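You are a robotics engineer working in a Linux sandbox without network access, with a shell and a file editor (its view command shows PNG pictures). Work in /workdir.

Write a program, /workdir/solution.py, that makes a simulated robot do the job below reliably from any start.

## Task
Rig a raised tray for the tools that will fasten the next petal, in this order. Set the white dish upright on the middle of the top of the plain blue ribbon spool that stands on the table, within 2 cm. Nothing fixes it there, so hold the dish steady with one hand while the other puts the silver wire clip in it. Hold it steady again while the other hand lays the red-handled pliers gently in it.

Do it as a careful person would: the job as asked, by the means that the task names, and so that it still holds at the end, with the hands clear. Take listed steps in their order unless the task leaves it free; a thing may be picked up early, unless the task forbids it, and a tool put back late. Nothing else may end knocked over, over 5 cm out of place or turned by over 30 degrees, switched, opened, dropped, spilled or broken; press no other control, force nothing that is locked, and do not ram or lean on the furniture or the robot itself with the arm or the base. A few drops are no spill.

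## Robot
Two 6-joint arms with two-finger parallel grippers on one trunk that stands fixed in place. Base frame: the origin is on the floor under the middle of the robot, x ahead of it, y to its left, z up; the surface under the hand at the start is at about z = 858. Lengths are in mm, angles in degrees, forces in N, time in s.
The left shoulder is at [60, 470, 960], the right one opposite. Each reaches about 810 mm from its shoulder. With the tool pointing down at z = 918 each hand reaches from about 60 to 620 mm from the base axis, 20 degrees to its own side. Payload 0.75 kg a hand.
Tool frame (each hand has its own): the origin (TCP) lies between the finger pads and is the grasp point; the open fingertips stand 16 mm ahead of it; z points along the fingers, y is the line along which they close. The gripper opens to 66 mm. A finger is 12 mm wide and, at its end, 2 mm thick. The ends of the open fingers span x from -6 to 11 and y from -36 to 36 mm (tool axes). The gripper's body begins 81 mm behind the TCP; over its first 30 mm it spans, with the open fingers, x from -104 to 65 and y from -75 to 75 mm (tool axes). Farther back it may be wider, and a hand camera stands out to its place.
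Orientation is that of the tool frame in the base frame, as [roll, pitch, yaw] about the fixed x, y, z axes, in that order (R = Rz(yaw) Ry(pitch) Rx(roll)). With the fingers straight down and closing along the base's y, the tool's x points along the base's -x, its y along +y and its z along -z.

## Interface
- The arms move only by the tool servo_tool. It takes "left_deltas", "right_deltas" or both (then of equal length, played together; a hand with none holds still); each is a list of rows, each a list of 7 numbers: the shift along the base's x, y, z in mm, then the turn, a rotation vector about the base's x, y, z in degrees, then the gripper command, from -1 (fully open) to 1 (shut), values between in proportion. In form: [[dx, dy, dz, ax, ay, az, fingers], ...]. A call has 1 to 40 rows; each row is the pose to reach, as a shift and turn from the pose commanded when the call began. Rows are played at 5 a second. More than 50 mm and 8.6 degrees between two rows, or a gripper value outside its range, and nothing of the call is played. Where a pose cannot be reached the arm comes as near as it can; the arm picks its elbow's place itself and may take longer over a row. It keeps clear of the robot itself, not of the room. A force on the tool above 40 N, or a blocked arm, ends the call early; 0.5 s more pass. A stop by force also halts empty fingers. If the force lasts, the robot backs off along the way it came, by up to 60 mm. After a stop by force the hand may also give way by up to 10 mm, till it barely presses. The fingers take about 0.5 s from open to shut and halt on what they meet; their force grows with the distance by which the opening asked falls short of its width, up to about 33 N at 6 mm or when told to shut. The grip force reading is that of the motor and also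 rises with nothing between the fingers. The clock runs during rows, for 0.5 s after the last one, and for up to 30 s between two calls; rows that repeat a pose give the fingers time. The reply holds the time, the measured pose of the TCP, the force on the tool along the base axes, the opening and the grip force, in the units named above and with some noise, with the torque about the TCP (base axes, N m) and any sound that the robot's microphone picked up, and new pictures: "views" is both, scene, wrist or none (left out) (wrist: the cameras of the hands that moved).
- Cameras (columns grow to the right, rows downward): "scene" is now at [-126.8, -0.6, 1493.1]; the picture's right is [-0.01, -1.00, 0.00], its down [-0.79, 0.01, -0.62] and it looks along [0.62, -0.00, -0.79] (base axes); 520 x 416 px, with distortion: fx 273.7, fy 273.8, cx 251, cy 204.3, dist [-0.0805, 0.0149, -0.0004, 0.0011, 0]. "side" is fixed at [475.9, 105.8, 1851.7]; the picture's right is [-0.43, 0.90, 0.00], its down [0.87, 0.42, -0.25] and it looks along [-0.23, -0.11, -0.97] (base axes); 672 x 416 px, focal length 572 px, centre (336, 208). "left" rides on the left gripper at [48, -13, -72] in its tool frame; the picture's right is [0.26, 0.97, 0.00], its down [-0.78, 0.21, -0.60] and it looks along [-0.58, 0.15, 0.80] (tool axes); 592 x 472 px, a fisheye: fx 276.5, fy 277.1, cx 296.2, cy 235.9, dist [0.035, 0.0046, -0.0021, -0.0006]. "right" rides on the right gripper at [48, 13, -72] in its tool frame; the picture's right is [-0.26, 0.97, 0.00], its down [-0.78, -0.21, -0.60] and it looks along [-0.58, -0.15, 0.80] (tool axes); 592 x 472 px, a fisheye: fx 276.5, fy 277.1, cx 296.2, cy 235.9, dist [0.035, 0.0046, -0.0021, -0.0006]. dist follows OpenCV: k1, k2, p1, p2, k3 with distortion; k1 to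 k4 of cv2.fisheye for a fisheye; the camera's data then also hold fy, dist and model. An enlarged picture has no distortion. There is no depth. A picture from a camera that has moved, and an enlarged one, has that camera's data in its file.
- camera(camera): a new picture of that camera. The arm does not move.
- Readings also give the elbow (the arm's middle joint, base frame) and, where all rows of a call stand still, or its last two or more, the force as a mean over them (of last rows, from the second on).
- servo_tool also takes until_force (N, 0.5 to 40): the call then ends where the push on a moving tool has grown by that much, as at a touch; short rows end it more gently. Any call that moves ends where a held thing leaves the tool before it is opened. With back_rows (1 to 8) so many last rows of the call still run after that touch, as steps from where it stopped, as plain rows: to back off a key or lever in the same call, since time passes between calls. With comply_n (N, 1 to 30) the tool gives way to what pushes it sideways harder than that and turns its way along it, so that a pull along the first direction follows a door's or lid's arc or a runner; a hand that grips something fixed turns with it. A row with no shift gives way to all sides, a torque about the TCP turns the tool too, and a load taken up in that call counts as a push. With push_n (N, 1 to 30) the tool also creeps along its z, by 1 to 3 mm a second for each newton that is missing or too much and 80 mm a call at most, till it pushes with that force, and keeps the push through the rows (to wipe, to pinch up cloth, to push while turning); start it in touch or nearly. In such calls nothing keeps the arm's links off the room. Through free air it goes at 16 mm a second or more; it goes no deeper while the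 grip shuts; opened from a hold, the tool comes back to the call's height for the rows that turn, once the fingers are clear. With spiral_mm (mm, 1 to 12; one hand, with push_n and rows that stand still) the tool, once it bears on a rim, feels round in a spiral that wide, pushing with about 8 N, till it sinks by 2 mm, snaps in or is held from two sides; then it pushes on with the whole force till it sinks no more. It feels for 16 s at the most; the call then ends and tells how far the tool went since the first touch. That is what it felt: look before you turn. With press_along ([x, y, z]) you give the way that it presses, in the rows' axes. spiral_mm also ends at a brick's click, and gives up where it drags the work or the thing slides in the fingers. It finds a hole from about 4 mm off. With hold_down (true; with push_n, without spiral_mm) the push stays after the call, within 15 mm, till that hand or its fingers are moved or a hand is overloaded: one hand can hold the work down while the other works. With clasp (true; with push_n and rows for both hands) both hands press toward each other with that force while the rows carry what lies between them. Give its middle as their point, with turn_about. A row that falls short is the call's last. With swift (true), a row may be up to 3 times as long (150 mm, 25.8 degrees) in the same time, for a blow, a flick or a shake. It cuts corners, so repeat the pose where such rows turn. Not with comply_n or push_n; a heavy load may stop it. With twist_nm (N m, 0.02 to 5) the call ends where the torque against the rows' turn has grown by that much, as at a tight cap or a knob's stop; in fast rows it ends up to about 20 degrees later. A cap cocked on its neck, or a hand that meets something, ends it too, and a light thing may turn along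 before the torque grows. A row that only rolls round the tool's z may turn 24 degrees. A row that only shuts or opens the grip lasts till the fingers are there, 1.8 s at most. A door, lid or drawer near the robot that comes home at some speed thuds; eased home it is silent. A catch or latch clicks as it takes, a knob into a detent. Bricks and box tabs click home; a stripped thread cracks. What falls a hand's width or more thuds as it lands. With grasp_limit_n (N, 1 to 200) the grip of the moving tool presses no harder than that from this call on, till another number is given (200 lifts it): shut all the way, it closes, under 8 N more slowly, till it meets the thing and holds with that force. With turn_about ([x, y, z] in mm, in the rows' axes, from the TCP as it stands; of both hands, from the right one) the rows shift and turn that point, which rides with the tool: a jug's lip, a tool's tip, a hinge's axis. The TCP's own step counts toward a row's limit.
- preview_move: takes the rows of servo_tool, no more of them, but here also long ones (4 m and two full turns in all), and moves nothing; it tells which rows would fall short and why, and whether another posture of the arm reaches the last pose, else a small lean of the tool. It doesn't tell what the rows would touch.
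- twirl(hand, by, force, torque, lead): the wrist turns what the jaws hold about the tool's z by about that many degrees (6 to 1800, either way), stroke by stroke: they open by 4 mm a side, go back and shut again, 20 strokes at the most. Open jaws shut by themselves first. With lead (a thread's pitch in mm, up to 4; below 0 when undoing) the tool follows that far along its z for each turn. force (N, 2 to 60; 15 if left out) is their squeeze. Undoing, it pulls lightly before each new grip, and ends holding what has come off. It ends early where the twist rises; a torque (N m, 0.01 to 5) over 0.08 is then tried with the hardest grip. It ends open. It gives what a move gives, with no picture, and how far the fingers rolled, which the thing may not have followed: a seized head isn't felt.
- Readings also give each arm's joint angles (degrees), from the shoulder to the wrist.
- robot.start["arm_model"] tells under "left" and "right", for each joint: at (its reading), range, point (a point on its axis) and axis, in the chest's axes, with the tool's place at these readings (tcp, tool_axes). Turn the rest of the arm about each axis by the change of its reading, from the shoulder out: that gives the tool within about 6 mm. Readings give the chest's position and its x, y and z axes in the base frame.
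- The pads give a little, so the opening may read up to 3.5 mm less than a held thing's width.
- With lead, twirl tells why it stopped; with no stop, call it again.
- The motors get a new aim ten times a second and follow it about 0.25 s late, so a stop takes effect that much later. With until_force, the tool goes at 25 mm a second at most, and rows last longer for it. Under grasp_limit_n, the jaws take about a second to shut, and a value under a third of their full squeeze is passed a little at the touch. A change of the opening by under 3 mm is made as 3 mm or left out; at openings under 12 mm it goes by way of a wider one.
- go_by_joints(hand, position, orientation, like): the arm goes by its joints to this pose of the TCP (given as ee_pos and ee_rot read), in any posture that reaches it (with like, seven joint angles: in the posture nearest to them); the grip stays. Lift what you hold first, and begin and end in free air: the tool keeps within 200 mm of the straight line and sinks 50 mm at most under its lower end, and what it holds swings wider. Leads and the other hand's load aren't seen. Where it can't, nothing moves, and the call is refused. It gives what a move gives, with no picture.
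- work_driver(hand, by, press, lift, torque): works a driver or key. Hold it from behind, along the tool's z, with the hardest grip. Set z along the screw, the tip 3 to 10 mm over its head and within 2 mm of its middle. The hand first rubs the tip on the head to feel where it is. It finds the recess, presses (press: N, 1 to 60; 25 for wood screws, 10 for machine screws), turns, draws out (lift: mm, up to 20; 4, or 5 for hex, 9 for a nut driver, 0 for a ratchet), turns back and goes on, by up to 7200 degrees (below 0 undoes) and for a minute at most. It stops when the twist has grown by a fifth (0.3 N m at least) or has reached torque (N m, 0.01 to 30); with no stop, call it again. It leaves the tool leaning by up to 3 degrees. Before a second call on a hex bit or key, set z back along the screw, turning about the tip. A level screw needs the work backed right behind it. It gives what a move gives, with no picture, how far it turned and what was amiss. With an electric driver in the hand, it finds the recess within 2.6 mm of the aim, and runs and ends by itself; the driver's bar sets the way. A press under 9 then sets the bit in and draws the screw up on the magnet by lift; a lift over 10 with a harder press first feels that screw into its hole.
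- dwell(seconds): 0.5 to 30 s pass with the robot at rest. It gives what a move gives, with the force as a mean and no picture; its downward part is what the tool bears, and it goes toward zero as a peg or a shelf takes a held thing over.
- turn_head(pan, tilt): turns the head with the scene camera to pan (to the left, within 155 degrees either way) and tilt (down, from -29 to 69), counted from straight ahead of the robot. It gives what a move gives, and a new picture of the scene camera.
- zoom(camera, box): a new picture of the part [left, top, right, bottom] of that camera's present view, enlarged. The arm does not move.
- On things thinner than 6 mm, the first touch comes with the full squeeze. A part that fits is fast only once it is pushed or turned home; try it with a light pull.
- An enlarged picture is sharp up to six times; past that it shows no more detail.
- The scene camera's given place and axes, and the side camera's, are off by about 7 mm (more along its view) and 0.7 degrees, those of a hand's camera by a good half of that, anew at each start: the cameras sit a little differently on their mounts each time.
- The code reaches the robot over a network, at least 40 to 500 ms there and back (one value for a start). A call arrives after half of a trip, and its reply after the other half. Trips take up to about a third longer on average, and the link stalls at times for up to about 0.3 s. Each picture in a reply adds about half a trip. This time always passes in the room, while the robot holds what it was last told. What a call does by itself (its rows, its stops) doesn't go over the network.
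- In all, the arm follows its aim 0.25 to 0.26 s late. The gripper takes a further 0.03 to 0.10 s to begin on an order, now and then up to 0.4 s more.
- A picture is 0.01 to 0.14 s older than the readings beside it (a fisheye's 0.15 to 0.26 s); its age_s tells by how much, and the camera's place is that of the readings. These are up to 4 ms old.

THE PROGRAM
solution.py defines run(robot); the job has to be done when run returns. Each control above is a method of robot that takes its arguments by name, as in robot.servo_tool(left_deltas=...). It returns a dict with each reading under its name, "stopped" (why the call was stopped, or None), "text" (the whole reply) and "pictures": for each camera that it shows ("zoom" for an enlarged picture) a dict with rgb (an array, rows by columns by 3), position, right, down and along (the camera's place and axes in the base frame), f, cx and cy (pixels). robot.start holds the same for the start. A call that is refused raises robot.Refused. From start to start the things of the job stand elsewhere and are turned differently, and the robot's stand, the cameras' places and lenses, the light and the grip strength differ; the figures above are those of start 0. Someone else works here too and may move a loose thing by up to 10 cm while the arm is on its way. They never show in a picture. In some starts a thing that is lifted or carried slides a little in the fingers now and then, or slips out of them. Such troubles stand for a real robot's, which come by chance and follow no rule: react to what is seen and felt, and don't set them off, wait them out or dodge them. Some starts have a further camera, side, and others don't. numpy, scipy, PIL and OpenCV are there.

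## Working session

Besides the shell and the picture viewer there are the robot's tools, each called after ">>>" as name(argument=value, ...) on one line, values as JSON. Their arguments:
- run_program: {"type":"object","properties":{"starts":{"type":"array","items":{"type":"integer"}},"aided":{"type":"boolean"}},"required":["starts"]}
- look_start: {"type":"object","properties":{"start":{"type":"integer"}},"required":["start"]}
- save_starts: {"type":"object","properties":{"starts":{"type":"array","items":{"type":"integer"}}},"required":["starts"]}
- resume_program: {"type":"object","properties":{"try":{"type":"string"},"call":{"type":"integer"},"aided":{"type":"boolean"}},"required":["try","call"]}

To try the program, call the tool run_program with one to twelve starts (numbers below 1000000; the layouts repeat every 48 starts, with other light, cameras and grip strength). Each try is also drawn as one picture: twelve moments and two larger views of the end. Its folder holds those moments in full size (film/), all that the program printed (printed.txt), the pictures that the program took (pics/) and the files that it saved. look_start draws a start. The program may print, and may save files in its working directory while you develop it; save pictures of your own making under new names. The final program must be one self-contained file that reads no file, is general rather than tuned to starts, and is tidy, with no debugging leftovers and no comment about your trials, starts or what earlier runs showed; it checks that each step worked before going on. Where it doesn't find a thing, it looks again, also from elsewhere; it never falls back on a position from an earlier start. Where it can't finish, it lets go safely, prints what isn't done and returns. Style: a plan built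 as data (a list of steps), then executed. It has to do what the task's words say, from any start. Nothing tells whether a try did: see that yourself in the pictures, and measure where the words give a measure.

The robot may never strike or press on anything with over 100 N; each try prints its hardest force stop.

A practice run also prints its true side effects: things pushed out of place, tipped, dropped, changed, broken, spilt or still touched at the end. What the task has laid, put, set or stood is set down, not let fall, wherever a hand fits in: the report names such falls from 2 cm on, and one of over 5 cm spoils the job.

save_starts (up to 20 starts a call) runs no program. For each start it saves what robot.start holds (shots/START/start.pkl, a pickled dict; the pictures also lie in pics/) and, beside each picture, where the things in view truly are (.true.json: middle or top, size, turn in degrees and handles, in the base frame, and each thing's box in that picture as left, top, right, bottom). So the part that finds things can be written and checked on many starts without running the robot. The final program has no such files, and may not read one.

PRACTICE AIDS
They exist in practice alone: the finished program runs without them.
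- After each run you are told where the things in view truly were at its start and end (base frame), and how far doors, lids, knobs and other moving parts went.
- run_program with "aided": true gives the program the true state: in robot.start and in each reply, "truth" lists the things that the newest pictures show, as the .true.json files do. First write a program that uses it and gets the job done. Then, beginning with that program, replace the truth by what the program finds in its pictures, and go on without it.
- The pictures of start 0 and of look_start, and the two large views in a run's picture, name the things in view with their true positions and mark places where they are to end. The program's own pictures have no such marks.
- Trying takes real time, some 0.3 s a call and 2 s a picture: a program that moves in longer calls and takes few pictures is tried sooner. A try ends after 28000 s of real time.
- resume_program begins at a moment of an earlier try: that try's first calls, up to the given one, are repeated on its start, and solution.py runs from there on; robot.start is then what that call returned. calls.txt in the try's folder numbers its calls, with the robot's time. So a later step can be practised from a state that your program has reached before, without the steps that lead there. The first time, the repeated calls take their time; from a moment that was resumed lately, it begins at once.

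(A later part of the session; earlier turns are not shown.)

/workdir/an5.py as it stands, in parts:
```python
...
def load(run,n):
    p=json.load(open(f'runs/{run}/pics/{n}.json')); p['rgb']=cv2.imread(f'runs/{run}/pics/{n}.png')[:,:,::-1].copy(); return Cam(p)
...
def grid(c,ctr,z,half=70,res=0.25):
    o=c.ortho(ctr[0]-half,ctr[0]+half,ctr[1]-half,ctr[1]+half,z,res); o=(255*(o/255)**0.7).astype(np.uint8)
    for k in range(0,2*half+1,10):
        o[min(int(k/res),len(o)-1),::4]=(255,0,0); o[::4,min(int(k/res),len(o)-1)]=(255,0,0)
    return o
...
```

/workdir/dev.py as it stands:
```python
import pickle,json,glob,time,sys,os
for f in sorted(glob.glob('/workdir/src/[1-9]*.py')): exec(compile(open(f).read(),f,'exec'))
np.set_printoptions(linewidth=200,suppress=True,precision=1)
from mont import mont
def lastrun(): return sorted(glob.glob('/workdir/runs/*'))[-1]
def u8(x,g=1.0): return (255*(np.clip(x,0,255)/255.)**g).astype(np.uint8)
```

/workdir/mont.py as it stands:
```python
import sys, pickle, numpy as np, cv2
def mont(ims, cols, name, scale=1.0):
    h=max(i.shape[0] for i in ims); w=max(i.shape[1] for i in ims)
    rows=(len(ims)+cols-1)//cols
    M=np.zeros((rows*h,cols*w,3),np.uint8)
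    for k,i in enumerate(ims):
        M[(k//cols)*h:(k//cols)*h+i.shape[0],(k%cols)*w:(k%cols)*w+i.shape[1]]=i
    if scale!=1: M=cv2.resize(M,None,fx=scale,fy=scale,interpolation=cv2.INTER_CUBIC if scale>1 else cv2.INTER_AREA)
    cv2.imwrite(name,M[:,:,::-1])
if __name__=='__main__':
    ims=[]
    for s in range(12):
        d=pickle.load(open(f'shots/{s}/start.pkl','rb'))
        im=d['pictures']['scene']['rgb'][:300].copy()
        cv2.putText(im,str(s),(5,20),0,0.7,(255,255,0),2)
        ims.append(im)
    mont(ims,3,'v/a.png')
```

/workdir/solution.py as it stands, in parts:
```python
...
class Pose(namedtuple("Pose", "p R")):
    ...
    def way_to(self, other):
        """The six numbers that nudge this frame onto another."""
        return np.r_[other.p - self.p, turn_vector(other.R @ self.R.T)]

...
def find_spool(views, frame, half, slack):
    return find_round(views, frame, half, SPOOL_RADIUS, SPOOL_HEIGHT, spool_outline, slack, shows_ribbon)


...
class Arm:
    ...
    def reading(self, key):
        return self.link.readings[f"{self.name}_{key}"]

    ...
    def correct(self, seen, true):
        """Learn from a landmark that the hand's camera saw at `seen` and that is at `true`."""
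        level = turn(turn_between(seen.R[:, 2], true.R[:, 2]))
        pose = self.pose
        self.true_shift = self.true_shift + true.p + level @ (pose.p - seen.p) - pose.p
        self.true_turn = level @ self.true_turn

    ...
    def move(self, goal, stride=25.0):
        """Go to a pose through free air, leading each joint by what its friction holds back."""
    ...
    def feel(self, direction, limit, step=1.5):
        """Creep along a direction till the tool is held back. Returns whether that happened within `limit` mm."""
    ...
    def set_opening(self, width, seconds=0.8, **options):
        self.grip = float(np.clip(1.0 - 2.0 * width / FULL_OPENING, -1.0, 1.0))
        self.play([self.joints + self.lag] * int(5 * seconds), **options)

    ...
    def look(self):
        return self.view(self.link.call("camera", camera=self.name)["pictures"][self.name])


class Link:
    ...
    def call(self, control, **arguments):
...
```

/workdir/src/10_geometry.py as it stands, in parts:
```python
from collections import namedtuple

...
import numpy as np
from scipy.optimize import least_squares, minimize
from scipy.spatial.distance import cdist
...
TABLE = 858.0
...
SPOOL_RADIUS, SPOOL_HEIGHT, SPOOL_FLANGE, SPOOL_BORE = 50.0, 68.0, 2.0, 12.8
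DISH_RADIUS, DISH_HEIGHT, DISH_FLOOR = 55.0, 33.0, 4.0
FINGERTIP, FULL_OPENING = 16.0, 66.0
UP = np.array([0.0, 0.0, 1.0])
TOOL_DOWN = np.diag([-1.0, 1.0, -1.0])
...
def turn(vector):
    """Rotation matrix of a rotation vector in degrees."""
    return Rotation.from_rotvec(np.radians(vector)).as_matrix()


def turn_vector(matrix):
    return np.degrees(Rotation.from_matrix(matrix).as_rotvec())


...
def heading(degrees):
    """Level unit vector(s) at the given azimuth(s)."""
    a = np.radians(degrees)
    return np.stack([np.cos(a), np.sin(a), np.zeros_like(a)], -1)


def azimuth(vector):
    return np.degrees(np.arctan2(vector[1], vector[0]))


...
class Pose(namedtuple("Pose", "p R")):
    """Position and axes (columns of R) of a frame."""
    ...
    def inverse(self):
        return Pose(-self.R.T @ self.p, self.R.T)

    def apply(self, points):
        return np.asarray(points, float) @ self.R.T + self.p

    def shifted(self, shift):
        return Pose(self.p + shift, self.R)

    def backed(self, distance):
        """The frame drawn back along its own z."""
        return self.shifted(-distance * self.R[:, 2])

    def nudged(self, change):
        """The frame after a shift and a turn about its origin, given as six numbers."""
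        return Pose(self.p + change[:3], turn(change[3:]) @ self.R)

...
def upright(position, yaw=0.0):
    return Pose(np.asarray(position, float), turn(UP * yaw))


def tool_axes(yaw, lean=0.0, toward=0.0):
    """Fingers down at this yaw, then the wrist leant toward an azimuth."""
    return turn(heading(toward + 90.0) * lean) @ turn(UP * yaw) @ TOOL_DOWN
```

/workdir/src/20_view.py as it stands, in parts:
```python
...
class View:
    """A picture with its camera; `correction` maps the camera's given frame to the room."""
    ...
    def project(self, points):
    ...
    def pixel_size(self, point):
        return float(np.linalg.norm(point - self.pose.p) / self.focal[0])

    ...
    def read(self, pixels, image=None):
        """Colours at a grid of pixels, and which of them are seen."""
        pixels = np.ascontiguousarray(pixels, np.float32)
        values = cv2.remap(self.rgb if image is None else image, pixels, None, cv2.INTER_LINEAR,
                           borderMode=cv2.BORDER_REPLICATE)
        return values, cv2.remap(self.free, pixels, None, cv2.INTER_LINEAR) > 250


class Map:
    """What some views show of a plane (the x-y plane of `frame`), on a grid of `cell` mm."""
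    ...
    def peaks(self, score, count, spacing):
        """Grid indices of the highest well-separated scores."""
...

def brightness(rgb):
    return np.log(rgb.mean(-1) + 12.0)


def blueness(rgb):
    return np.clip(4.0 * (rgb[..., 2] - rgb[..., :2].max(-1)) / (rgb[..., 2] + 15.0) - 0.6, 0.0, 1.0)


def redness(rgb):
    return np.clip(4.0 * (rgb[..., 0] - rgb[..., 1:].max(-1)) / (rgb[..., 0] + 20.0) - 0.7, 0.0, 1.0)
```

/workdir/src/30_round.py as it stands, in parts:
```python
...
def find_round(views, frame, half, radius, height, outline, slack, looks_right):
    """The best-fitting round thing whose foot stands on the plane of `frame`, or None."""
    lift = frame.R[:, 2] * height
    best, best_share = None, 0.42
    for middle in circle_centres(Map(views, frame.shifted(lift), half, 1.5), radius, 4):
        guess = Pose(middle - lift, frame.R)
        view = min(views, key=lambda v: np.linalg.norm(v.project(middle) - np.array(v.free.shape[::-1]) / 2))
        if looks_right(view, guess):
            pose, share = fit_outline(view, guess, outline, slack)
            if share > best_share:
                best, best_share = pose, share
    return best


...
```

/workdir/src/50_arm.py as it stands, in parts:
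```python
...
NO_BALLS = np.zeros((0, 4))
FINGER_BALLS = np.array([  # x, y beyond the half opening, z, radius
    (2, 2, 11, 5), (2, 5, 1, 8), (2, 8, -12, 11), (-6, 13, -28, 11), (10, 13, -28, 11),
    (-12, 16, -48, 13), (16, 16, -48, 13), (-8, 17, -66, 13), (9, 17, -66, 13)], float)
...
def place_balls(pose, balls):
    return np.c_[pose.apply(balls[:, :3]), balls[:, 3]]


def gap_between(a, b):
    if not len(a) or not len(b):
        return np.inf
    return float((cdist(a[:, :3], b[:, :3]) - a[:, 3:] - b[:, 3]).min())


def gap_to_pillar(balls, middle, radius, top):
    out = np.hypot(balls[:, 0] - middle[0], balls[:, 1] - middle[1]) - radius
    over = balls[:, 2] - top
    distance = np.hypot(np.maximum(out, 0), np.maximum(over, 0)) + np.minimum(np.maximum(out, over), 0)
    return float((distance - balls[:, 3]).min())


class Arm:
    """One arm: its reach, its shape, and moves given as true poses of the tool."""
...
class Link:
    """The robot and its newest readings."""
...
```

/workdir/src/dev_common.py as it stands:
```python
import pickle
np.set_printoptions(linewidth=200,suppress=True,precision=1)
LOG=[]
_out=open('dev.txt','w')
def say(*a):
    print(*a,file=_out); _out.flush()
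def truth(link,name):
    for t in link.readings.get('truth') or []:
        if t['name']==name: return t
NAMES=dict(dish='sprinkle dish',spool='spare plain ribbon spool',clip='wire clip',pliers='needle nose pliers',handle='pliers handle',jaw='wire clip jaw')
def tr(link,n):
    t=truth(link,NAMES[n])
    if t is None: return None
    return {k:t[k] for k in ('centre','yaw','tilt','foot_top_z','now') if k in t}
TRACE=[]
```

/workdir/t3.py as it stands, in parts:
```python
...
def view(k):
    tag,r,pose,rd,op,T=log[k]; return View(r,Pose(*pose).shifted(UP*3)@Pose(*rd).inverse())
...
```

View /workdir/v/a.png

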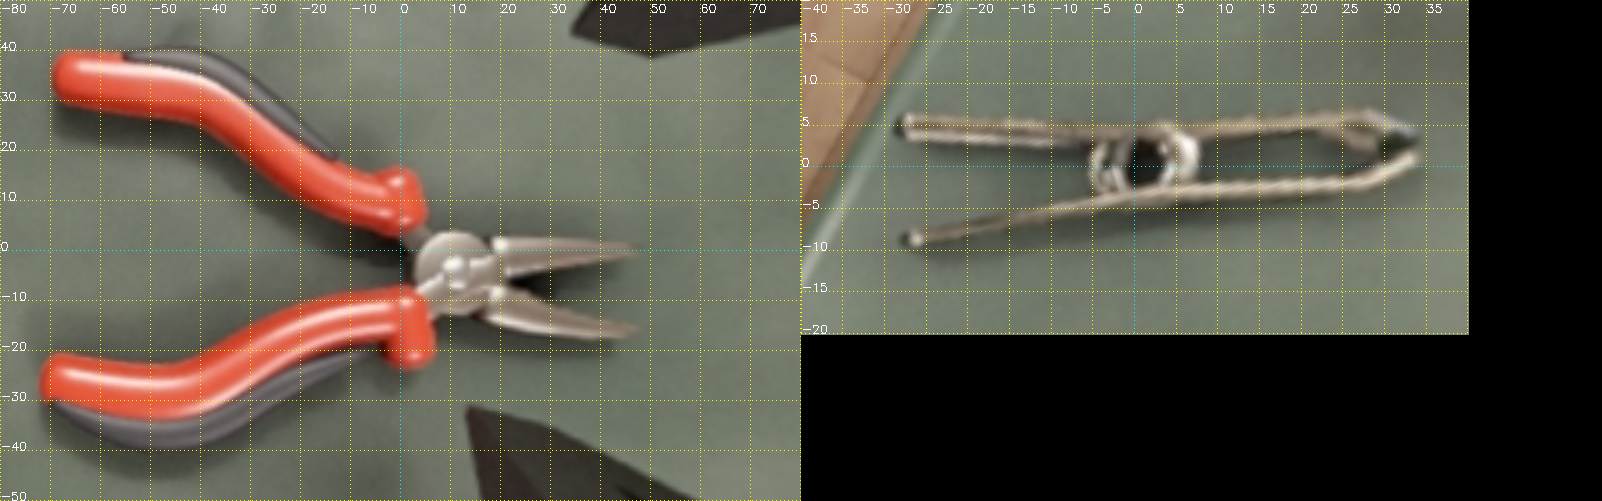

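```bash
cd /workdir; cat > src/40_tools.py <<'E'
# ----------------------------------------------------------------------------
# Finding the clip and the pliers: origin at the hinge, x toward the jaws
# ----------------------------------------------------------------------------
CLIP_HALF_LENGTH, CLIP_HALF_HEIGHT = 31.0, 5.5
PLIERS_HALF_HEIGHT, PLIERS_NOSE, PLIERS_NECK = 6.5, 38.0, -19.0
HANDLE_LINE = np.array([(-10, 15.5), (-10, 9), (-19, 10.3), (-29, 13.5), (-39, 19.5), (-49, 26.5),
                        (-58, 29.5), (-68, 30.3), (-78, 31)], float)
HANDLE_RADIUS = 5.3


def handle_cover(x, y, softness):
    """How far points of the pliers' plane are covered by a red handle, from 0 to 1."""
    points = np.stack([x, np.abs(y)], -1)[..., None, :] - HANDLE_LINE[:-1]
    runs = np.diff(HANDLE_LINE, axis=0)
    share = np.clip(np.sum(points * runs, -1) / np.sum(runs * runs, -1), 0.0, 1.0)
    distance = np.linalg.norm(points - share[..., None] * runs, axis=-1).min(-1)
    return 0.5 + 0.5 * np.tanh((HANDLE_RADIUS - distance) / softness)


def best_match(plane, reach, yaws, score_at):
    """Pose and score of the best match; `score_at(x, y)` scores the map for a template on that turned grid."""
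    steps = np.arange(-int(reach / plane.cell), int(reach / plane.cell) + 1) * plane.cell
    x, y = np.meshgrid(steps, steps, indexing="ij")
    best, best_score = None, -np.inf
    for yaw in yaws:
        c, s, _ = heading(yaw)
        score = np.where(plane.seen, score_at(c * x + s * y, c * y - s * x), -np.inf)
        ij = next(plane.peaks(score, 1, 0.0))
        if score[ij] > best_score:
            best, best_score = Pose(plane.points[ij], plane.frame.R @ turn(UP * yaw)), score[ij]
    return best, best_score


def mean_under(image, mask):
    mask = mask.astype(np.float32)
    return cv2.filter2D(image, -1, mask / mask.sum(), borderType=cv2.BORDER_CONSTANT)


def fit_pliers(view, pose, slack, squeeze=0.0, squeeze_slack=0.0):
    """Move the pliers till their handles cover the picture's red. Returns pose, squeeze (degrees) and match."""
    x, y = (grid.ravel() for grid in np.meshgrid(np.arange(-92.0, 4.0, 2.0), np.arange(-45.0, 46.0, 2.0)))
    near = handle_cover(x, y, 4.0) > 0.015
    x, y = x[near], y[near]
    slack = np.r_[slack, squeeze_slack]
    red = redness(view.rgb)
    pixel = view.pixel_size(pose.apply([-40.0, 0.0, 0.0]))
    change = np.zeros(7)

    def pixels(values):
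        c, s, _ = heading(np.sign(y) * (squeeze + values[6] * slack[6]) / 2).T
        points = np.c_[c * x - s * y, s * x + c * y, 0 * x]
        return view.project(pose.nudged((values * slack)[:6]).apply(points))[None]

    for softness in (5.0, 2.5, 1.3):
        image = cv2.GaussianBlur(red, (0, 0), max(0.8 * softness / pixel, 0.5))
        cover = handle_cover(x, y, softness)
        seen = view.read(pixels(change))[1][0]

        def residuals(values):
            at = pixels(values)[0, :, ::-1].T
            return np.r_[(map_coordinates(image, at, order=1, mode="nearest") - cover) * seen, 0.3 * values]

        change = least_squares(residuals, change, max_nfev=25).x
    found = view.read(pixels(change), image)[0][0] * seen
    match = np.sum(found * cover) / np.sqrt(np.sum(found ** 2) * np.sum(cover ** 2) + 1e-9)
    return pose.nudged((change * slack)[:6]), squeeze + change[6] * slack[6], float(match)


def most_central(views, point):
    return min(views, key=lambda view: np.linalg.norm(view.project(point) - np.array(view.free.shape[::-1]) / 2))


def find_pliers(views, frame, half, slack):
    """The pliers lying on the plane of `frame`, or None."""
    plane = Map(views, frame.shifted(frame.R[:, 2] * PLIERS_HALF_HEIGHT), half, 2.5)
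    red = redness(plane.rgb) * plane.seen

    def score_at(x, y):
        inside = handle_cover(x, y, 2.0)
        return mean_under(red, inside) - mean_under(red, np.maximum(handle_cover(x, y, 12.0) - inside - 0.05, 0.0))

    guess, score = best_match(plane, 100.0, np.arange(0.0, 360.0, 8.0), score_at)
    if score < 0.2:
        return None
    pose, _, match = fit_pliers(most_central(views, guess.apply([-30.0, 0.0, 0.0])), guess, slack)
    return pose if match > 0.78 else None


def wire_map(plane):
    """How much each cell stands out from its surroundings as thin colourless wire does, from 0 to 1."""
    size = int(11.0 / plane.cell) | 1
    ground = cv2.medianBlur(np.clip(plane.rgb, 0, 255).astype(np.uint8), size).astype(np.float32)
    difference = np.abs(plane.rgb - ground).mean(-1) / (ground.mean(-1) + 25.0)
    coloured = cv2.dilate(np.maximum(redness(plane.rgb), blueness(plane.rgb)), np.ones((size, size), np.uint8))
    return np.clip(difference / 0.25 - 0.15, 0.0, 1.0) * plane.seen * (coloured < 0.6)


def find_clip(views, frame, half, cell, leave_out=lambda points: False):
    """The clip lying on the plane of `frame` (which end is which is left open), or None."""
    plane = Map(views, frame.shifted(frame.R[:, 2] * CLIP_HALF_HEIGHT), half, cell)
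    wire = wire_map(plane)
    plane.seen &= ~np.asarray(leave_out(plane.points))

    def score_at(x, y):
        x, y, length = x / CLIP_HALF_LENGTH, np.abs(y), np.abs(x) / CLIP_HALF_LENGTH
        parts = [mean_under(wire, (np.abs(x - middle) < 0.33) & (y < 8.0)) for middle in (-0.62, 0.0, 0.62)]
        beside = mean_under(wire, (length < 1.0) & (y > 12.0) & (y < 20.0))
        beyond = mean_under(wire, (length > 1.2) & (length < 1.7) & (y < 8.0))
        return 0.5 * (np.min(parts, 0) + np.mean(parts, 0)) - beside - beyond

    pose, score = best_match(plane, 56.0, np.arange(0.0, 180.0, 7.5), score_at)
    TRACE.append(("clip", round(float(score), 3)))
    if score < 0.06:
        return None
    for _ in range(3):
        x, y, _ = np.moveaxis(pose.inverse().apply(plane.points), -1, 0)
        weight = (wire * (np.abs(x) < CLIP_HALF_LENGTH + 5.0) * (np.abs(y) < 12.0)).ravel()
        points = np.c_[x.ravel(), y.ravel()]
        spread = np.cov(points.T, aweights=weight)
        swing = 0.5 * np.degrees(np.arctan2(2 * spread[0, 1], spread[0, 0] - spread[1, 1]))
        pose = pose @ upright(np.r_[np.average(points, 0, weight), 0.0], swing)
    return pose


E
python3 - <<'E'
s=open('/workdir/src/10_geometry.py').read()
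s=s.replace("from scipy.optimize","from scipy.ndimage import map_coordinates\nfrom scipy.optimize")
open('/workdir/src/10_geometry.py','w').write(s)
s=open('/workdir/src/30_round.py').read()
s=s.replace("view = min(views, key=lambda v: np.linalg.norm(v.project(middle) - np.array(v.free.shape[::-1]) / 2))","view = most_central(views, middle)")
open('/workdir/src/30_round.py','w').write(s)
s=open('/workdir/src/40_tools.py').read()
a=s.index('def most_central'); b=s.index('def find_pliers')
open('/workdir/src/40_tools.py','w').write(s[:a]+s[b:])
v=open('/workdir/src/20_view.py').read()
open('/workdir/src/20_view.py','w').write(v.replace('def brightness',s[a:b]+'def brightness'))
E
sed -i 's/^for f in sorted/TRACE=[]\nfor f in sorted/' dev.py
cat > t4.py <<'E'
from dev import *
import dev
for s in (0,2,5):
    log=pickle.load(open(f'runs/005_start{s}/log.pkl','rb'))
    T={t['name']:t for t in log[0][1]['truth']}
    tiles=[View(r['pictures']['zoom']) for t,r in log if t=='tile']
    t0=time.time(); p=find_pliers(tiles,upright([420,0,858]),(220,470),[8,8,0,0,0,8]); t1=time.time()
    c=find_clip(tiles,upright([420,0,858]),(220,470),1.0)
    print(s,p.p,T['pliers handle']['pivot'],azimuth(p.R[:,0]),T['needle nose pliers']['yaw'],'clip',c.p,azimuth(c.R[:,0]),T['wire clip']['centre'],T['wire clip']['yaw'],TRACE[-1],t1-t0,time.time()-t1)
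log=[l for l in pickle.load(open('runs/009_start0/log.pkl','rb')) if l[0]!='z']
acc=[]
for k,(tag,r,pose,rd,op,T) in enumerate(log):
    if tag[1] not in ('70','30'): continue
    v=View(r,Pose(*pose)@Pose(*rd).inverse()); T={t['name']:t for t in T}
    if tag[0]=='clip':
        c=find_clip([v],upright([250,215,858]),70,0.7); print(tag,c.p,azimuth(c.R[:,0]),TRACE[-1]); continue
    piv=T['pliers handle']['pivot']
    if piv[2]>870: continue
    p=find_pliers([v],upright([piv[0],piv[1],858]),110,[8,8,10,0,0,8])
    p,sq,m=fit_pliers(v,p,[8,8,10,0,0,8]); print(tag,p.p,piv,azimuth(p.R[:,0]),T['needle nose pliers']['yaw'],m,'6dof',[x for x in (lambda r:(r[0].p,turn_vector(r[0].R@p.R.T),r[1]))(fit_pliers(v,p,[8,8,10,10,10,8],0,10))])
    acc.append(Map([v],p,(95,50),0.2))
m=acc[0]; im=u8(np.mean([a.rgb for a in acc]+[a.rgb[:,::-1] for a in acc],0),0.8)
x,y=np.meshgrid(np.arange(-95,95.2,.2)[:im.shape[0]],np.arange(-50,50.2,.2)[:im.shape[1]],indexing='ij')
im[np.abs(handle_cover(x,y,1)-.5)<.06]=(0,255,0); im[::50,::4]=(255,255,0); im[::4,::50]=(255,255,0); im[475]=(0,255,255)
mont([im.transpose(1,0,2)[::-1]],1,'v/a.png')
E
python3 t4.py
```

```text
0 [388.9 348.3 864.5] [375.0, 339.0, 864.0] 111.35301674324656 98.0 clip [264.7 215.7 863.5] 33.72504305324918 [250.0, 215.0, 863.0] 33.0 ('clip', 0.4) 0.8939719200134277 2.1173160076141357
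2 [279.9 240.3 864.5] [279.0, 252.0, 864.0] 174.56398568173321 164.0 clip [349.7 122.  863.5] 146.90517311108337 [352.0, 134.0, 863.0] -33.0 ('clip', 0.482) 0.8840606212615967 1.985677719116211
5 [353.5 271.  864.5] [344.0, 266.0, 864.0] 65.07026152547331 55.0 clip [318.8  12.8 863.5] 73.6160266726268 [304.0, 18.0, 863.0] 74.0 ('clip', 0.55) 0.8499362468719482 1.9000000953674316
('clip', '70') [256.  214.7 863.5] 33.28946824512616 ('clip', 0.254)
('clip', '30') [253.4 213.4 863.5] 33.43316076762162 ('clip', 0.31)
('pliers', '70') [374.3 347.7 862.2] [375.0, 339.0, 864.0] 109.90018518507806 98.0 0.9484374877770255 6dof [array([374.5, 348. , 861.6]), array([ 0.6,  0.4, -0.2]), np.float64(-0.14048413470607665)]
('pliers', '30') [373.1 346.7 862.2] [375.0, 339.0, 864.0] 109.65527590195536 98.0 0.9492851643310404 6dof [array([373.1, 346.8, 862.3]), array([ 1. , -2.1, -0.2]), np.float64(0.36320711572402575)]
('pliers', '70') [387.4 324.5 866.8] [390.0, 319.0, 864.0] 169.31904960143248 158.0 0.9591022656645247 6dof [array([387.7, 324.1, 866.3]), array([-1.8,  1.2,  0.5]), np.float64(-0.7938627574943535)]
('pliers', '30') [386.6 323.5 865.9] [390.0, 319.0, 864.0] 169.38859876967044 158.0 0.9568835367070202 6dof [array([387. , 323.3, 865.3]), array([-1.6,  0.4,  0.2]), np.float64(-0.6661749046729882)]
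```

View /workdir/v/a.png

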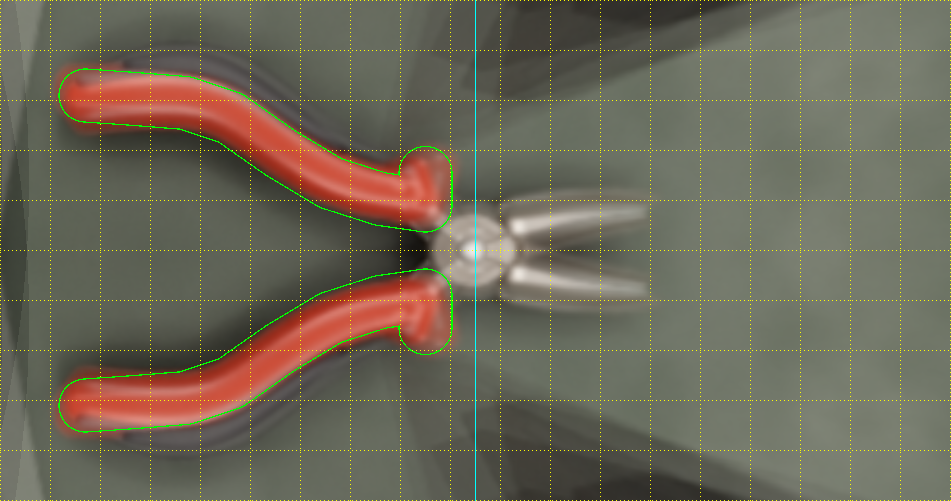

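```bash
cd /workdir; sed -i 's/PLIERS_HALF_HEIGHT, PLIERS_NOSE, PLIERS_NECK = 6.5, 38.0, -19.0/PLIERS_HALF_HEIGHT, PLIERS_NOSE, PLIERS_NECK = 6.5, 36.0, -21.0/' src/40_tools.py
cat > src/60_plan.py <<'E'
# ----------------------------------------------------------------------------
# Choosing poses by reach and room
# ----------------------------------------------------------------------------
WALL_LEAN, WALL_GRIP_RADIUS, WALL_GRIP_DEPTH, DISH_OPENING = 26.0, 53.5, 3.0, 28.0
DISH_BALLS = np.vstack([np.c_[heading(np.arange(0.0, 360.0, 15.0)) * r + UP * z, np.full(24, size)]
                        for r, z, size in ((53.0, 31.0, 2.5), (46.0, 17.0, 3.0), (30.0, 3.0, 3.0))])

Tool = namedtuple("Tool", "name half_height grip_at opening width balls rest side_leans rolls")
CLIP = Tool(
    name="clip", half_height=CLIP_HALF_HEIGHT, grip_at=0.0, opening=32.0, width=(3.0, 18.0),
    balls=np.array([(x, 0, 0, 6) for x in (-26, -13, 0, 13, 26)], float),
    rest=upright(UP * (DISH_FLOOR + CLIP_HALF_HEIGHT)), side_leans=(0, -10, 10, -20, 20), rolls=(0, -12, 12, -24, 24))
PLIERS = Tool(
    name="pliers", half_height=PLIERS_HALF_HEIGHT, grip_at=PLIERS_NECK, opening=62.0, width=(20.0, 50.0),
    balls=np.array([(x, side * y, 0, r) for side in (-1, 1) for x, y, r in (
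        (33, 8, 3), (16, 6, 5), (-10, 14, 7), (-28, 14, 7), (-42, 23, 8), (-54, 30, 8), (-66, 31, 7), (-78, 31, 6))],
        float),
    rest=Pose(np.array([4.0, 0.0, 22.5]), turn([0.0, 17.5, 0.0])), side_leans=(0,), rolls=(0,))

Choice = namedtuple("Choice", "merit pick lay hold")


def comfort(margin, enough):
    """Merit of a margin: zero when there is enough of it, falling ever faster below that."""
    return -10.0 * (np.maximum(enough - np.asarray(margin), 0.0) / enough) ** 2


def dish_grip(toward, flip=False, lean=WALL_LEAN):
    """The tool's pose in the dish's frame for pinching the wall at an azimuth."""
    axes = tool_axes(toward + (-90.0 if flip else 90.0), lean, toward)
    return Pose(heading(toward) * WALL_GRIP_RADIUS + UP * DISH_HEIGHT, axes).backed(-WALL_GRIP_DEPTH)


def tool_grip(tool, flip, lean, side_lean):
    """The gripper's pose in a lying tool's frame, with the fingertips down at its underside."""
    axes = turn([side_lean, lean, 0.0]) @ tool_axes(180.0 * flip)
    tips = np.array([(x, y, FINGERTIP) for x in (-2.0, 6.0) for y in (-6.0, 6.0)]) @ axes.T
    height = 1.0 - tool.half_height - tips[:, 2].min()
    middle = axes @ [2.0, 0.0, 0.0]
    return Pose(np.array([tool.grip_at, 0.0, 0.0]) - middle + axes[:, 2] * (height + middle[2]) / axes[2, 2], axes)


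def raised(arm, pose, rise, load=NO_BALLS):
    """The pose `rise` mm higher, leant toward the shoulder as far as reach demands."""
    lowest = np.vstack([load[:, :3], [0.0, 0.0, FINGERTIP]])
    axis = heading(azimuth(arm.shoulder - pose.p) + 90.0)
    tried = []
    for lean in (0.0, 5.0, 10.0, 16.0, 24.0, 32.0):
        leant = Pose(pose.p, turn(axis * lean) @ pose.R)
        tried.append(leant.shifted(UP * (rise + pose.apply(lowest)[:, 2].min() - leant.apply(lowest)[:, 2].min())))
        if arm.ease(tried[-1]) > 4.0:
            return tried[-1]
    return max(tried, key=arm.ease)


def rest_pose(arm):
    return Pose(np.array([270.0, 430.0 * arm.side, TABLE + 230.0]), TOOL_DOWN)


def gap_to_stack(balls, spool):
    return gap_to_pillar(balls, spool.p, DISH_RADIUS, TABLE + SPOOL_HEIGHT + DISH_HEIGHT)


def pick_choices(arm, tool, lying, spool):
    """Ways to pick a tool off the table: (merit, the gripper's pose in the tool's frame)."""
    choices = []
    for flip, lean, side_lean in product((False, True), np.arange(-42.0, 43.0, 7.0), tool.side_leans):
        grip = tool_grip(tool, flip, lean, side_lean)
        pose = lying @ grip
        ease = min(arm.ease(pose), arm.ease(pose.shifted(UP * 35.0)))
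        if ease < 0.0:
            continue
        balls = np.vstack([arm.balls(pose.shifted(UP * rise), tool.opening) for rise in (0.0, 35.0)])
        body = arm.balls(pose, tool.opening)[2 * len(FINGER_BALLS):]
        gap = min(gap_to_stack(balls, spool), (body[:, 2] - body[:, 3]).min() - TABLE - 12.0)
        if gap > 0.0:
            merit = comfort(ease, 14.0) + comfort(gap, 18.0) - (lean / 30.0) ** 2 - (side_lean / 12.0) ** 2
            choices.append((merit - 0.4 * (flip and tool is PLIERS), grip))
    return sorted(choices, key=lambda choice: -choice[0])


def hold_choices(arm, dish):
    """Ways to hold the dish where it stands: (merit, pose, balls of the arm)."""
    choices = []
    for toward, flip in product(np.arange(0.0, 360.0, 12.0), (False, True)):
        pose = dish @ dish_grip(toward - azimuth(dish.R[:, 0]), flip)
        ease = min(arm.ease(pose), arm.ease(pose.backed(40.0)))
        if ease > -3.0:
            choices.append((comfort(ease + 3.0, 16.0) - 0.5 * flip, pose, arm.balls(pose, 4.0)))
    return choices


def lay_choice(arm, tool, grips, dish, holds):
    """The best of the ways to pick a tool (`grips`), lay it in the dish and hold the dish meanwhile."""
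    best = Choice(-np.inf, None, None, None)
    dish_balls = place_balls(dish, DISH_BALLS)
    for (pick_merit, grip), roll, yaw in product(grips, tool.rolls, np.arange(0.0, 360.0, 12.0)):
        merit = pick_merit - (roll / 15.0) ** 2
        if merit <= best.merit:
            continue
        lying = upright(dish.p, yaw) @ tool.rest @ Pose(np.zeros(3), turn([roll, 0.0, 0.0]))
        pose = lying @ grip
        ease = min(arm.ease(pose), arm.ease(pose.shifted(UP * 15.0)))
        if ease < 0.0:
            continue
        balls = arm.balls(pose, tool.width[1])
        merit += comfort(ease, 14.0) + comfort(gap_between(balls[3:9], dish_balls) + 2.0, 8.0)
        merit += comfort(gap_between(balls[12:], dish_balls) + 2.0, 8.0)
        load = place_balls(lying, tool.balls)
        for hold_merit, hold, hold_balls in holds:
            if merit + hold_merit > best.merit:
                total = merit + hold_merit + comfort(gap_between(balls, hold_balls), 26.0)
                total += comfort(gap_between(load, hold_balls), 14.0)
                if total > best.merit:
                    best = Choice(total, grip, lying, hold)
    return best


E
sed -i 's/^from collections import namedtuple/from collections import namedtuple\nfrom itertools import product/' src/10_geometry.py
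cat > t5.py <<'E'
from dev import *
class FR:
    def __init__(s,d): s.start=d
def layout(s):
    d=pickle.load(open(f'shots/{s}/start.pkl','rb')); T={}
    for f in glob.glob(f'shots/{s}/pics/*.true.json'):
        for t in json.load(open(f))['things']: T[t['name']]=t
    L=Link(FR(d)); 
    sp=upright(T['spare plain ribbon spool']['centre'][:2]+[858]); di=upright(T['sprinkle dish']['centre'][:2]+[858])
    cl=upright(T['wire clip']['centre'],T['wire clip']['yaw'])
    pl=upright(T['pliers handle']['pivot'],T['needle nose pliers']['yaw']+11)
    return Arm(L,'left'),Arm(L,'right'),sp,di,cl,pl
if __name__=='__main__':
  for s in range(48):
    left,right,sp,di,cl,pl=layout(s)
    dish=sp.shifted(UP*68); holds=hold_choices(right,dish); o=f'{s:2d}'
    t0=time.time()
    for tool,ly in ((CLIP,cl),(PLIERS,pl)):
        g=pick_choices(left,tool,ly,sp); c=lay_choice(left,tool,g,dish,holds)
        if c.pick is None: o+=f' | {tool.name} NONE {len(g)} {len(holds)}'; continue
        P=c.lay@c.pick; z=c.pick.R[:,2]; hb=right.balls(c.hold,4)
        o+=f' | {c.merit:5.1f} pk({np.degrees(np.arcsin(-z[0])):3.0f},{np.degrees(np.arcsin(-z[1])):3.0f},f{int(c.pick.R[0,0]>0)}) yaw{azimuth(c.lay.R[:,0]):4.0f} ln{180-P.tilt:3.0f} e{left.ease(P):3.0f} h{azimuth(c.hold.p-dish.p)%360:3.0f} e{right.ease(c.hold):3.0f} g{gap_between(left.balls(P,tool.width[1]),hb):3.0f},{gap_between(place_balls(c.lay,tool.balls),hb):3.0f}'
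    print(o,'%.1fs'%(time.time()-t0))
E
python3 t5.py
```

```text
 0 |  -1.1 pk( 21, -0,f0) yaw  60 ln 24 e 36 h204 e 42 g 27, 20 |  -5.1 pk( 35, -0,f0) yaw  96 ln 52 e 28 h276 e 82 g 26,  6 1.9s
 1 |  -2.5 pk(-21, 10,f1) yaw -24 ln 23 e 11 h276 e 17 g 19, 30 |  -5.1 pk( 35, -0,f0) yaw  96 ln 52 e 53 h276 e 17 g 26,  6 1.7s
 2 |  -1.2 pk(-21, -0,f1) yaw -12 ln 24 e 67 h312 e 45 g 27, 20 |  -5.1 pk( 35, -0,f0) yaw  96 ln 52 e 22 h276 e 77 g 26,  6 0.9s
 3 |  -1.3 pk(-21, 10,f1) yaw -72 ln 23 e 60 h240 e 12 g 24, 25 |  -5.3 pk( 28, -0,f1) yaw  60 ln 46 e 85 h240 e 12 g 22,  6 1.2s
 4 |  -3.5 pk(-28, 10,f1) yaw -96 ln 30 e 41 h216 e 69 g 28, 25 |  -5.1 pk( 35, -0,f0) yaw  96 ln 52 e 40 h276 e 49 g 26,  6 0.5s
 5 |  -1.2 pk(-21, 10,f1) yaw -84 ln 23 e 28 h228 e 57 g 24, 25 |  -5.1 pk( 35, -0,f0) yaw  96 ln 52 e 37 h276 e 70 g 26,  6 0.4s
 6 |  -4.1 pk(-35, -0,f1) yaw -72 ln 35 e 10 h240 e 51 g 21, 25 | -16.9 pk( 21, -0,f1) yaw 120 ln 38 e  5 h300 e 63 g 11,  6 2.4s
 7 |  -1.2 pk(-21, -0,f1) yaw -72 ln 24 e 19 h252 e 55 g 27, 20 |  -5.1 pk( 35, -0,f0) yaw  96 ln 52 e 24 h276 e 79 g 26,  6 1.6s
 8 |  -1.2 pk( 21, -0,f0) yaw 108 ln 24 e 35 h252 e 70 g 27, 20 |  -5.1 pk( 35, -0,f0) yaw  96 ln 52 e 38 h276 e 47 g 26,  6 1.6s
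 9 |  -1.2 pk(-21, -0,f1) yaw -72 ln 24 e 30 h252 e 70 g 27, 20 |  -5.1 pk( 35, -0,f0) yaw  96 ln 52 e 40 h276 e 50 g 26,  6 0.8s
10 |  -1.1 pk( 21, -0,f0) yaw  60 ln 24 e 36 h204 e 27 g 27, 20 |  -6.1 pk(-28, -0,f1) yaw-132 ln 10 e 41 h168 e 68 g  9, 22 0.9s
11 |  -1.2 pk( 21, -0,f0) yaw 180 ln 24 e 76 h324 e 27 g 27, 20 |  -5.1 pk( 35, -0,f0) yaw  96 ln 52 e 19 h276 e 74 g 26,  6 1.5s
12 |  -1.2 pk( 21, -0,f0) yaw 108 ln 24 e 25 h252 e 68 g 27, 20 |  -5.1 pk( 35, -0,f0) yaw  96 ln 52 e 40 h276 e 57 g 26,  6 0.5s
13 |  -1.2 pk( 21, -0,f0) yaw 168 ln 24 e 38 h312 e 37 g 27, 20 |  -5.2 pk( 28, -0,f1) yaw 120 ln 46 e 16 h300 e 64 g 22,  6 0.9s
14 |  -1.2 pk( 21, -0,f0) yaw 108 ln 24 e 24 h252 e 74 g 27, 20 |  -5.3 pk(-35, -0,f1) yaw -24 ln 17 e 26 h276 e 40 g 11, 23 0.4s
15 |  -1.2 pk( 21,-10,f0) yaw 156 ln 23 e 26 h288 e 52 g 24, 25 |  -5.1 pk( 35, -0,f0) yaw  96 ln 52 e 41 h276 e 78 g 26,  6 0.8s
16 |  -1.1 pk( 21, -0,f0) yaw  60 ln 24 e 25 h204 e 18 g 27, 20 |  -5.1 pk( 35, -0,f0) yaw  36 ln 52 e 20 h216 e 33 g 26,  6 1.4s
17 |  -1.1 pk( 21, -0,f0) yaw 180 ln 24 e 79 h324 e 39 g 27, 20 |  -5.3 pk(-35, -0,f1) yaw  12 ln 18 e 20 h312 e 67 g 11, 23 0.5s
18 |  -2.7 pk( 28,-10,f0) yaw  84 ln 30 e 18 h216 e 62 g 28, 25 |  -9.5 pk(-28, -0,f1) yaw -72 ln 10 e 10 h228 e 57 g  9, 22 0.8s
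19 |  -1.1 pk( 21, -0,f0) yaw  60 ln 24 e 37 h204 e 44 g 27, 20 |  -5.1 pk( 35, -0,f0) yaw  96 ln 52 e 31 h276 e 71 g 26,  6 1.6s
20 |  -1.2 pk( 21, -0,f0) yaw 108 ln 24 e 23 h252 e 66 g 27, 20 |  -5.1 pk( 35, -0,f0) yaw  96 ln 52 e 38 h276 e 68 g 26,  6 0.6s
21 |  -3.2 pk(-28,-10,f1) yaw-108 ln 28 e 30 h204 e 31 g 18, 25 |  -5.3 pk(-35, -0,f1) yaw -72 ln 17 e 31 h228 e 50 g 11, 23 1.0s
22 |  -1.5 pk(-14, -0,f1) yaw -84 ln 18 e 61 h252 e 34 g 19, 16 |  -5.1 pk( 35, -0,f0) yaw  36 ln 52 e 27 h216 e 28 g 26,  6 0.8s
23 |  -1.2 pk(-21, -0,f1) yaw -72 ln 24 e 25 h252 e 60 g 27, 20 |  -5.1 pk( 35, -0,f0) yaw  96 ln 52 e 30 h276 e 85 g 26,  6 1.1s
24 |  -1.2 pk( 21,-10,f0) yaw 156 ln 23 e 37 h288 e 84 g 24, 25 |  -5.1 pk( 35, -0,f0) yaw  96 ln 52 e 27 h276 e 81 g 26,  6 1.2s
25 |  -3.2 pk(-28,-10,f1) yaw -24 ln 28 e 53 h288 e 59 g 18, 25 |  -5.1 pk( 35, -0,f0) yaw  96 ln 52 e 36 h276 e 84 g 26,  6 1.0s
26 |  -1.2 pk( 21, -0,f0) yaw 156 ln 24 e 34 h300 e 51 g 27, 20 |  -5.1 pk( 35, -0,f0) yaw  96 ln 52 e 35 h276 e 88 g 26,  6 0.7s
27 |  -1.1 pk( 21, -0,f0) yaw 180 ln 24 e 44 h324 e 69 g 27, 20 |  -5.1 pk( 35, -0,f0) yaw 156 ln 52 e 54 h336 e 45 g 26,  6 0.9s
28 |  -3.4 pk(-28, 10,f1) yaw -96 ln 30 e 85 h216 e 64 g 28, 25 |  -5.1 pk( 35, -0,f0) yaw  96 ln 52 e 20 h276 e 75 g 26,  6 1.7s
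29 |  -6.6 pk( 27,-19,f0) yaw 156 ln 29 e 15 h276 e 32 g 25, 30 |  -5.1 pk( 35, -0,f0) yaw  96 ln 52 e 54 h276 e 32 g 26,  6 0.4s
30 |  -2.6 pk( 35, -0,f0) yaw 108 ln 35 e 22 h240 e 57 g 21, 25 |  -5.1 pk( 35, -0,f0) yaw  96 ln 52 e 41 h276 e 79 g 26,  6 1.8s
31 |  -2.6 pk(-35, -0,f1) yaw -72 ln 35 e 38 h240 e 67 g 21, 25 |  -5.1 pk( 35, -0,f0) yaw  96 ln 52 e 53 h276 e 36 g 26,  6 0.7s
32 |  -1.3 pk( 21, -0,f0) yaw  60 ln 24 e 30 h204 e 33 g 27, 20 |  -5.1 pk( 35, -0,f0) yaw  96 ln 52 e 42 h276 e 25 g 26,  6 0.7s
33 |  -1.2 pk(-21, -0,f1) yaw -72 ln 24 e 25 h252 e 64 g 27, 20 |  -5.3 pk(-35, -0,f1) yaw-108 ln 18 e 32 h192 e 27 g 11, 23 1.2s
34 |  -8.2 pk( 21,-20,f0) yaw 156 ln 22 e 12 h276 e 33 g 20, 30 |  -5.1 pk( 35, -0,f0) yaw  96 ln 52 e 53 h276 e 33 g 26,  6 0.4s
35 |  -1.1 pk( 21, -0,f0) yaw  60 ln 24 e 29 h204 e 33 g 27, 20 |  -5.1 pk( 35, -0,f0) yaw  96 ln 52 e 17 h276 e 73 g 26,  6 1.2s
36 |  -1.1 pk( 21, -0,f0) yaw  60 ln 24 e 73 h204 e 27 g 27, 20 |  -5.1 pk( 35, -0,f0) yaw  96 ln 52 e 16 h276 e 72 g 26,  6 1.0s
37 |  -1.1 pk(-21, -0,f1) yaw   0 ln 24 e 64 h324 e 51 g 27, 20 |  -5.3 pk(-35, -0,f1) yaw -12 ln 17 e 34 h288 e 87 g 11, 23 0.8s
38 |  -1.2 pk( 21, -0,f0) yaw 108 ln 24 e 38 h252 e 66 g 27, 20 |  -5.1 pk( 35, -0,f0) yaw  96 ln 52 e 41 h276 e 35 g 26,  6 1.6s
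39 |  -1.2 pk(-21, -0,f1) yaw -72 ln 24 e 27 h252 e 65 g 27, 20 |  -5.1 pk( 35, -0,f0) yaw  96 ln 52 e 35 h276 e 68 g 26,  6 0.9s
40 |  -9.0 pk( 35, -0,f0) yaw 156 ln 37 e 14 h288 e 52 g 28, 25 |  -5.1 pk( 35, -0,f0) yaw  96 ln 52 e 21 h276 e 79 g 26,  6 3.2s
41 |  -3.2 pk(-28,-10,f1) yaw -84 ln 28 e 40 h228 e 69 g 18, 25 |  -5.6 pk( 28, -0,f0) yaw  96 ln 46 e 59 h276 e 19 g 18,  6 0.9s
42 |  -1.2 pk( 21, -0,f0) yaw 108 ln 24 e 25 h252 e 64 g 27, 20 |  -5.1 pk( 35, -0,f0) yaw  96 ln 52 e 35 h276 e 72 g 26,  6 1.1s
43 |  -4.6 pk( 27,-19,f0) yaw 156 ln 29 e 22 h288 e 97 g 25, 25 |  -5.1 pk( 35, -0,f0) yaw  96 ln 52 e 31 h276 e 81 g 26,  6 0.8s
44 |  -1.1 pk(-21, -0,f1) yaw   0 ln 24 e 18 h324 e 69 g 27, 20 |  -5.1 pk( 35, -0,f0) yaw 156 ln 52 e 59 h336 e 53 g 26,  6 0.5s
45 | -13.9 pk( 35, -9,f0) yaw 144 ln 36 e  7 h264 e 77 g 26, 30 |  -5.2 pk( 35, -0,f0) yaw 108 ln 52 e 30 h288 e 86 g 26,  6 3.3s
46 |  -2.8 pk(-28, 10,f1) yaw -60 ln 30 e 19 h252 e 48 g 28, 25 |  -5.1 pk( 35, -0,f0) yaw  84 ln 52 e 54 h264 e 32 g 26,  6 0.9s
47 |  -1.2 pk(-21, -0,f1) yaw -72 ln 24 e 18 h252 e 60 g 27, 20 |  -5.3 pk(-35, -0,f1) yaw -24 ln 17 e 39 h276 e 87 g 11, 23 1.1s
```

```bash
cd /workdir; cat > exp4.py <<'E'
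def run(robot):
    L=Link(robot); left,right=Arm(L,'left'),Arm(L,'right')
    S=upright(tr(L,'spool')['centre'][:2]+[858])
    right.move(rest_pose(right))
    a=left
    sv=View(L.call('turn_head',pan=0,tilt=50)['pictures']['scene'])
    def zoom(p,half=35):
        u=sv.project(p); return L.call('zoom',camera='scene',box=[int(u[0]-half),int(u[1]-half*.8),int(u[0]+half),int(u[1]+half*.8)])['pictures']['zoom']
    def st(): 
        t,h=tr(L,'pliers'),tr(L,'handle'); return t and (t['centre'],t['yaw'],t['tilt'],h['now'])
    phi=azimuth(a.shoulder-S.p)
    R=tool_axes(phi+180,30,phi)
    a.move(Pose(S.p+UP*68,R).backed(100))
    seen=find_spool([a.look()],S,60,[30,30,30,6,6,0]); a.correct(seen,S); say('corr',a.true_shift,turn_vector(a.true_turn))
    a.move(Pose(np.array([330,250,1020.]),TOOL_DOWN))
    P=upright(truth(L,'pliers handle')['pivot'],tr(L,'pliers')['yaw']+11)
    for flip,lean,force,x in ((False,0,200,-21),(False,0,10,-21),(True,-35,200,-21),(False,-42,200,-21),(False,35,200,-21),(False,0,200,-30)):
        tool=PLIERS._replace(grip_at=x)
        grip=tool_grip(tool,flip,lean,0)
        if min(a.ease(P@grip),a.ease((P@grip).shifted(UP*60)))<0: say('skip',flip,lean); continue
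        a.set_opening(62)
        a.move(raised(a,a.pose,20)); 
        for rise in (70,28):
            a.move((P@grip).shifted(UP*rise),25 if rise>50 else 10)
            v=a.look(); Q=find_pliers([v],upright([*P.p[:2],858]),110,[8,8,10,0,0,8])
            say(' look',rise,Q and (Q.p,azimuth(Q.R[:,0])))
            if Q: P=Q
        g=P@grip
        a.move(g.shifted(UP*9),6); TRACE.clear(); hit=a.feel(-UP,20); t0=a.pose
        say(flip,lean,force,x,'touch',hit,t0.p-g.p)
        a.move(t0.shifted(UP*0.7),5)
        a.set_opening(0,1.8,grasp_limit_n=force); a.look()
        say('  closed',a.opening,a.reading('gripper_force'),st())
        a.move(t0.shifted(UP*50),10); v=a.look(); LOG.append(v.rgb.astype(np.uint8))
        nom=a.pose@grip.inverse(); f,sq,m=fit_pliers(v,nom,[6,6,6,8,12,8],5,10)
        say('  lifted',a.opening,st(),'fit',nom.way_to(f),sq,m)
        LOG.append(zoom(a.pose.p)['rgb'])
        a.move(t0.shifted(UP*8),10); hit=a.feel(-UP,20); say('  down',hit,a.pose.p-t0.p)
        a.set_opening(62); a.move(t0.shifted(UP*60),10); a.look()
        say('  after',st())
    pickle.dump(LOG,open('log.pkl','wb'))
E
cat src/[1-6]*.py src/dev_common.py exp4.py > solution.py
```

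```text
(no output)
```

>>> run_program(starts=[0,22], aided=true)

```text
start 0: the program ran to its end; ended at 390 s after 209 calls; force stops 0; side effects: none; picture: runs/010_start0/film.png
truly, at the start (base frame, mm): sprinkle dish middle [377.0, -199.0, 875.0], turned -129.0 degrees; spare plain ribbon spool middle [367.0, 39.0, 892.0], turned -179.0 degrees; wire clip middle [250.0, 215.0, 863.0], turned 33.0 degrees; needle nose pliers middle [367.0, 313.0, 864.0], turned 98.0 degrees; wire clip jaw middle [258.0, 210.0, 863.0], turned to -0.0 degrees (shut 0.0, open 30.0); pliers handle middle [408.0, 309.0, 864.0], turned to -0.0 degrees (shut 0.0, open 17.0); left mouse button middle [647.0, 405.0, 884.0], slid to -0.0 (shut 0.0, open 1.0); right mouse button middle [644.0, 433.0, 884.0], slid to -0.0 (shut 0.0, open 1.0)
truly, at the end (base frame, mm): sprinkle dish middle [377.0, -199.0, 875.0], turned -129.0 degrees; spare plain ribbon spool middle [367.0, 39.0, 892.0], turned -179.0 degrees; wire clip middle [250.0, 215.0, 863.0], turned 33.0 degrees; needle nose pliers middle [353.0, 296.0, 864.0], turned 91.0 degrees; pliers handle middle [393.0, 288.0, 864.0], turned to -0.0 degrees (shut 0.0, open 17.0); wire clip jaw middle [258.0, 210.0, 863.0], turned to -0.0 degrees (shut 0.0, open 30.0); left mouse button middle [647.0, 405.0, 884.0], slid to -0.0 (shut 0.0, open 1.0); computer mouse middle [674.0, 422.0, 878.0], turned -84.0 degrees; wooden dowel middle [715.0, 470.0, 876.0], turned 155.0 degrees; blue tub lid middle [600.0, 675.0, 916.0], turned -82.0 degrees; snowflake sprinkles tub middle [600.0, 675.0, 888.0], turned -82.0 degrees; red hat mesh square middle [630.0, -544.0, 885.0], its own corners [[497.0, -505.0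, 921.0], [501.0, -586.0, 936.0], [763.0, -578.0, 939.0], [759.0, -491.0, 922.0]], 54% lying open
truly, parts that move: wire clip jaw turns from 0 (shut) to 30 (open) degrees: -0 at the start, -0 to -0 on the way, -0 at the end; pliers handle turns from 0 (shut) to 17 (open) degrees: -0 at the start, -0 to 17 on the way, -0 at the end; left mouse button slides from 0 (shut) to 1 (open) mm: -0 at the start, -0 to -0 on the way, -0 at the end; right mouse button slides from 0 (shut) to 1 (open) mm: -0 at the start, -0 to -0 on the way, -0 at the end; scroll wheel turns from 0 (shut) to 360 (open) degrees: 0 at the start, 0 to 0 on the way, 0 at the end

start 22: the program ran to its end; ended at 269 s after 171 calls; force stops 0; side effects: none; picture: runs/010_start22/film.png
truly, at the start (base frame, mm): sprinkle dish middle [333.0, -215.0, 875.0], turned -179.0 degrees; spare plain ribbon spool middle [424.0, 99.0, 892.0], turned -175.0 degrees; wire clip middle [318.0, 15.0, 863.0], turned 95.0 degrees; needle nose pliers middle [379.0, 301.0, 864.0], turned 97.0 degrees; wire clip jaw middle [325.0, 20.0, 863.0], turned to -0.0 degrees (shut 0.0, open 30.0); pliers handle middle [420.0, 297.0, 864.0], turned to -0.0 degrees (shut 0.0, open 17.0); left mouse button middle [647.0, 355.0, 884.0], slid to -0.0 (shut 0.0, open 1.0); right mouse button middle [644.0, 383.0, 884.0], slid to -0.0 (shut 0.0, open 1.0)
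truly, at the end (base frame, mm): sprinkle dish middle [333.0, -215.0, 875.0], turned -179.0 degrees; spare plain ribbon spool middle [425.0, 97.0, 892.0], turned -176.0 degrees; wire clip middle [318.0, 15.0, 863.0], turned 95.0 degrees; needle nose pliers middle [391.0, 308.0, 864.0], turned 80.0 degrees; pliers handle middle [429.0, 292.0, 864.0], turned to -0.0 degrees (shut 0.0, open 17.0); left mouse button middle [647.0, 355.0, 884.0], slid to -0.0 (shut 0.0, open 1.0); right mouse button middle [644.0, 383.0, 884.0], slid to -0.0 (shut 0.0, open 1.0); wire clip jaw middle [325.0, 20.0, 863.0], turned to -0.0 degrees (shut 0.0, open 30.0); computer mouse middle [674.0, 372.0, 878.0], turned -84.0 degrees; wooden dowel middle [715.0, 420.0, 876.0], turned 155.0 degrees; blue tub lid middle [600.0, 625.0, 916.0], turned -82.0 degrees; snowflake sprinkles tub middle [600.0, 625.0, 888.0], turned -82.0 degrees
truly, parts that move: wire clip jaw turns from 0 (shut) to 30 (open) degrees: -0 at the start, -0 to -0 on the way, -0 at the end; pliers handle turns from 0 (shut) to 17 (open) degrees: -0 at the start, -0 to 17 on the way, -0 at the end; left mouse button slides from 0 (shut) to 1 (open) mm: -0 at the start, -0 to -0 on the way, -0 at the end; right mouse button slides from 0 (shut) to 1 (open) mm: -0 at the start, -0 to -0 on the way, -0 at the end; scroll wheel turns from 0 (shut) to 360 (open) degrees: 0 at the start, 0 to 0 on the way, 0 at the end
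```

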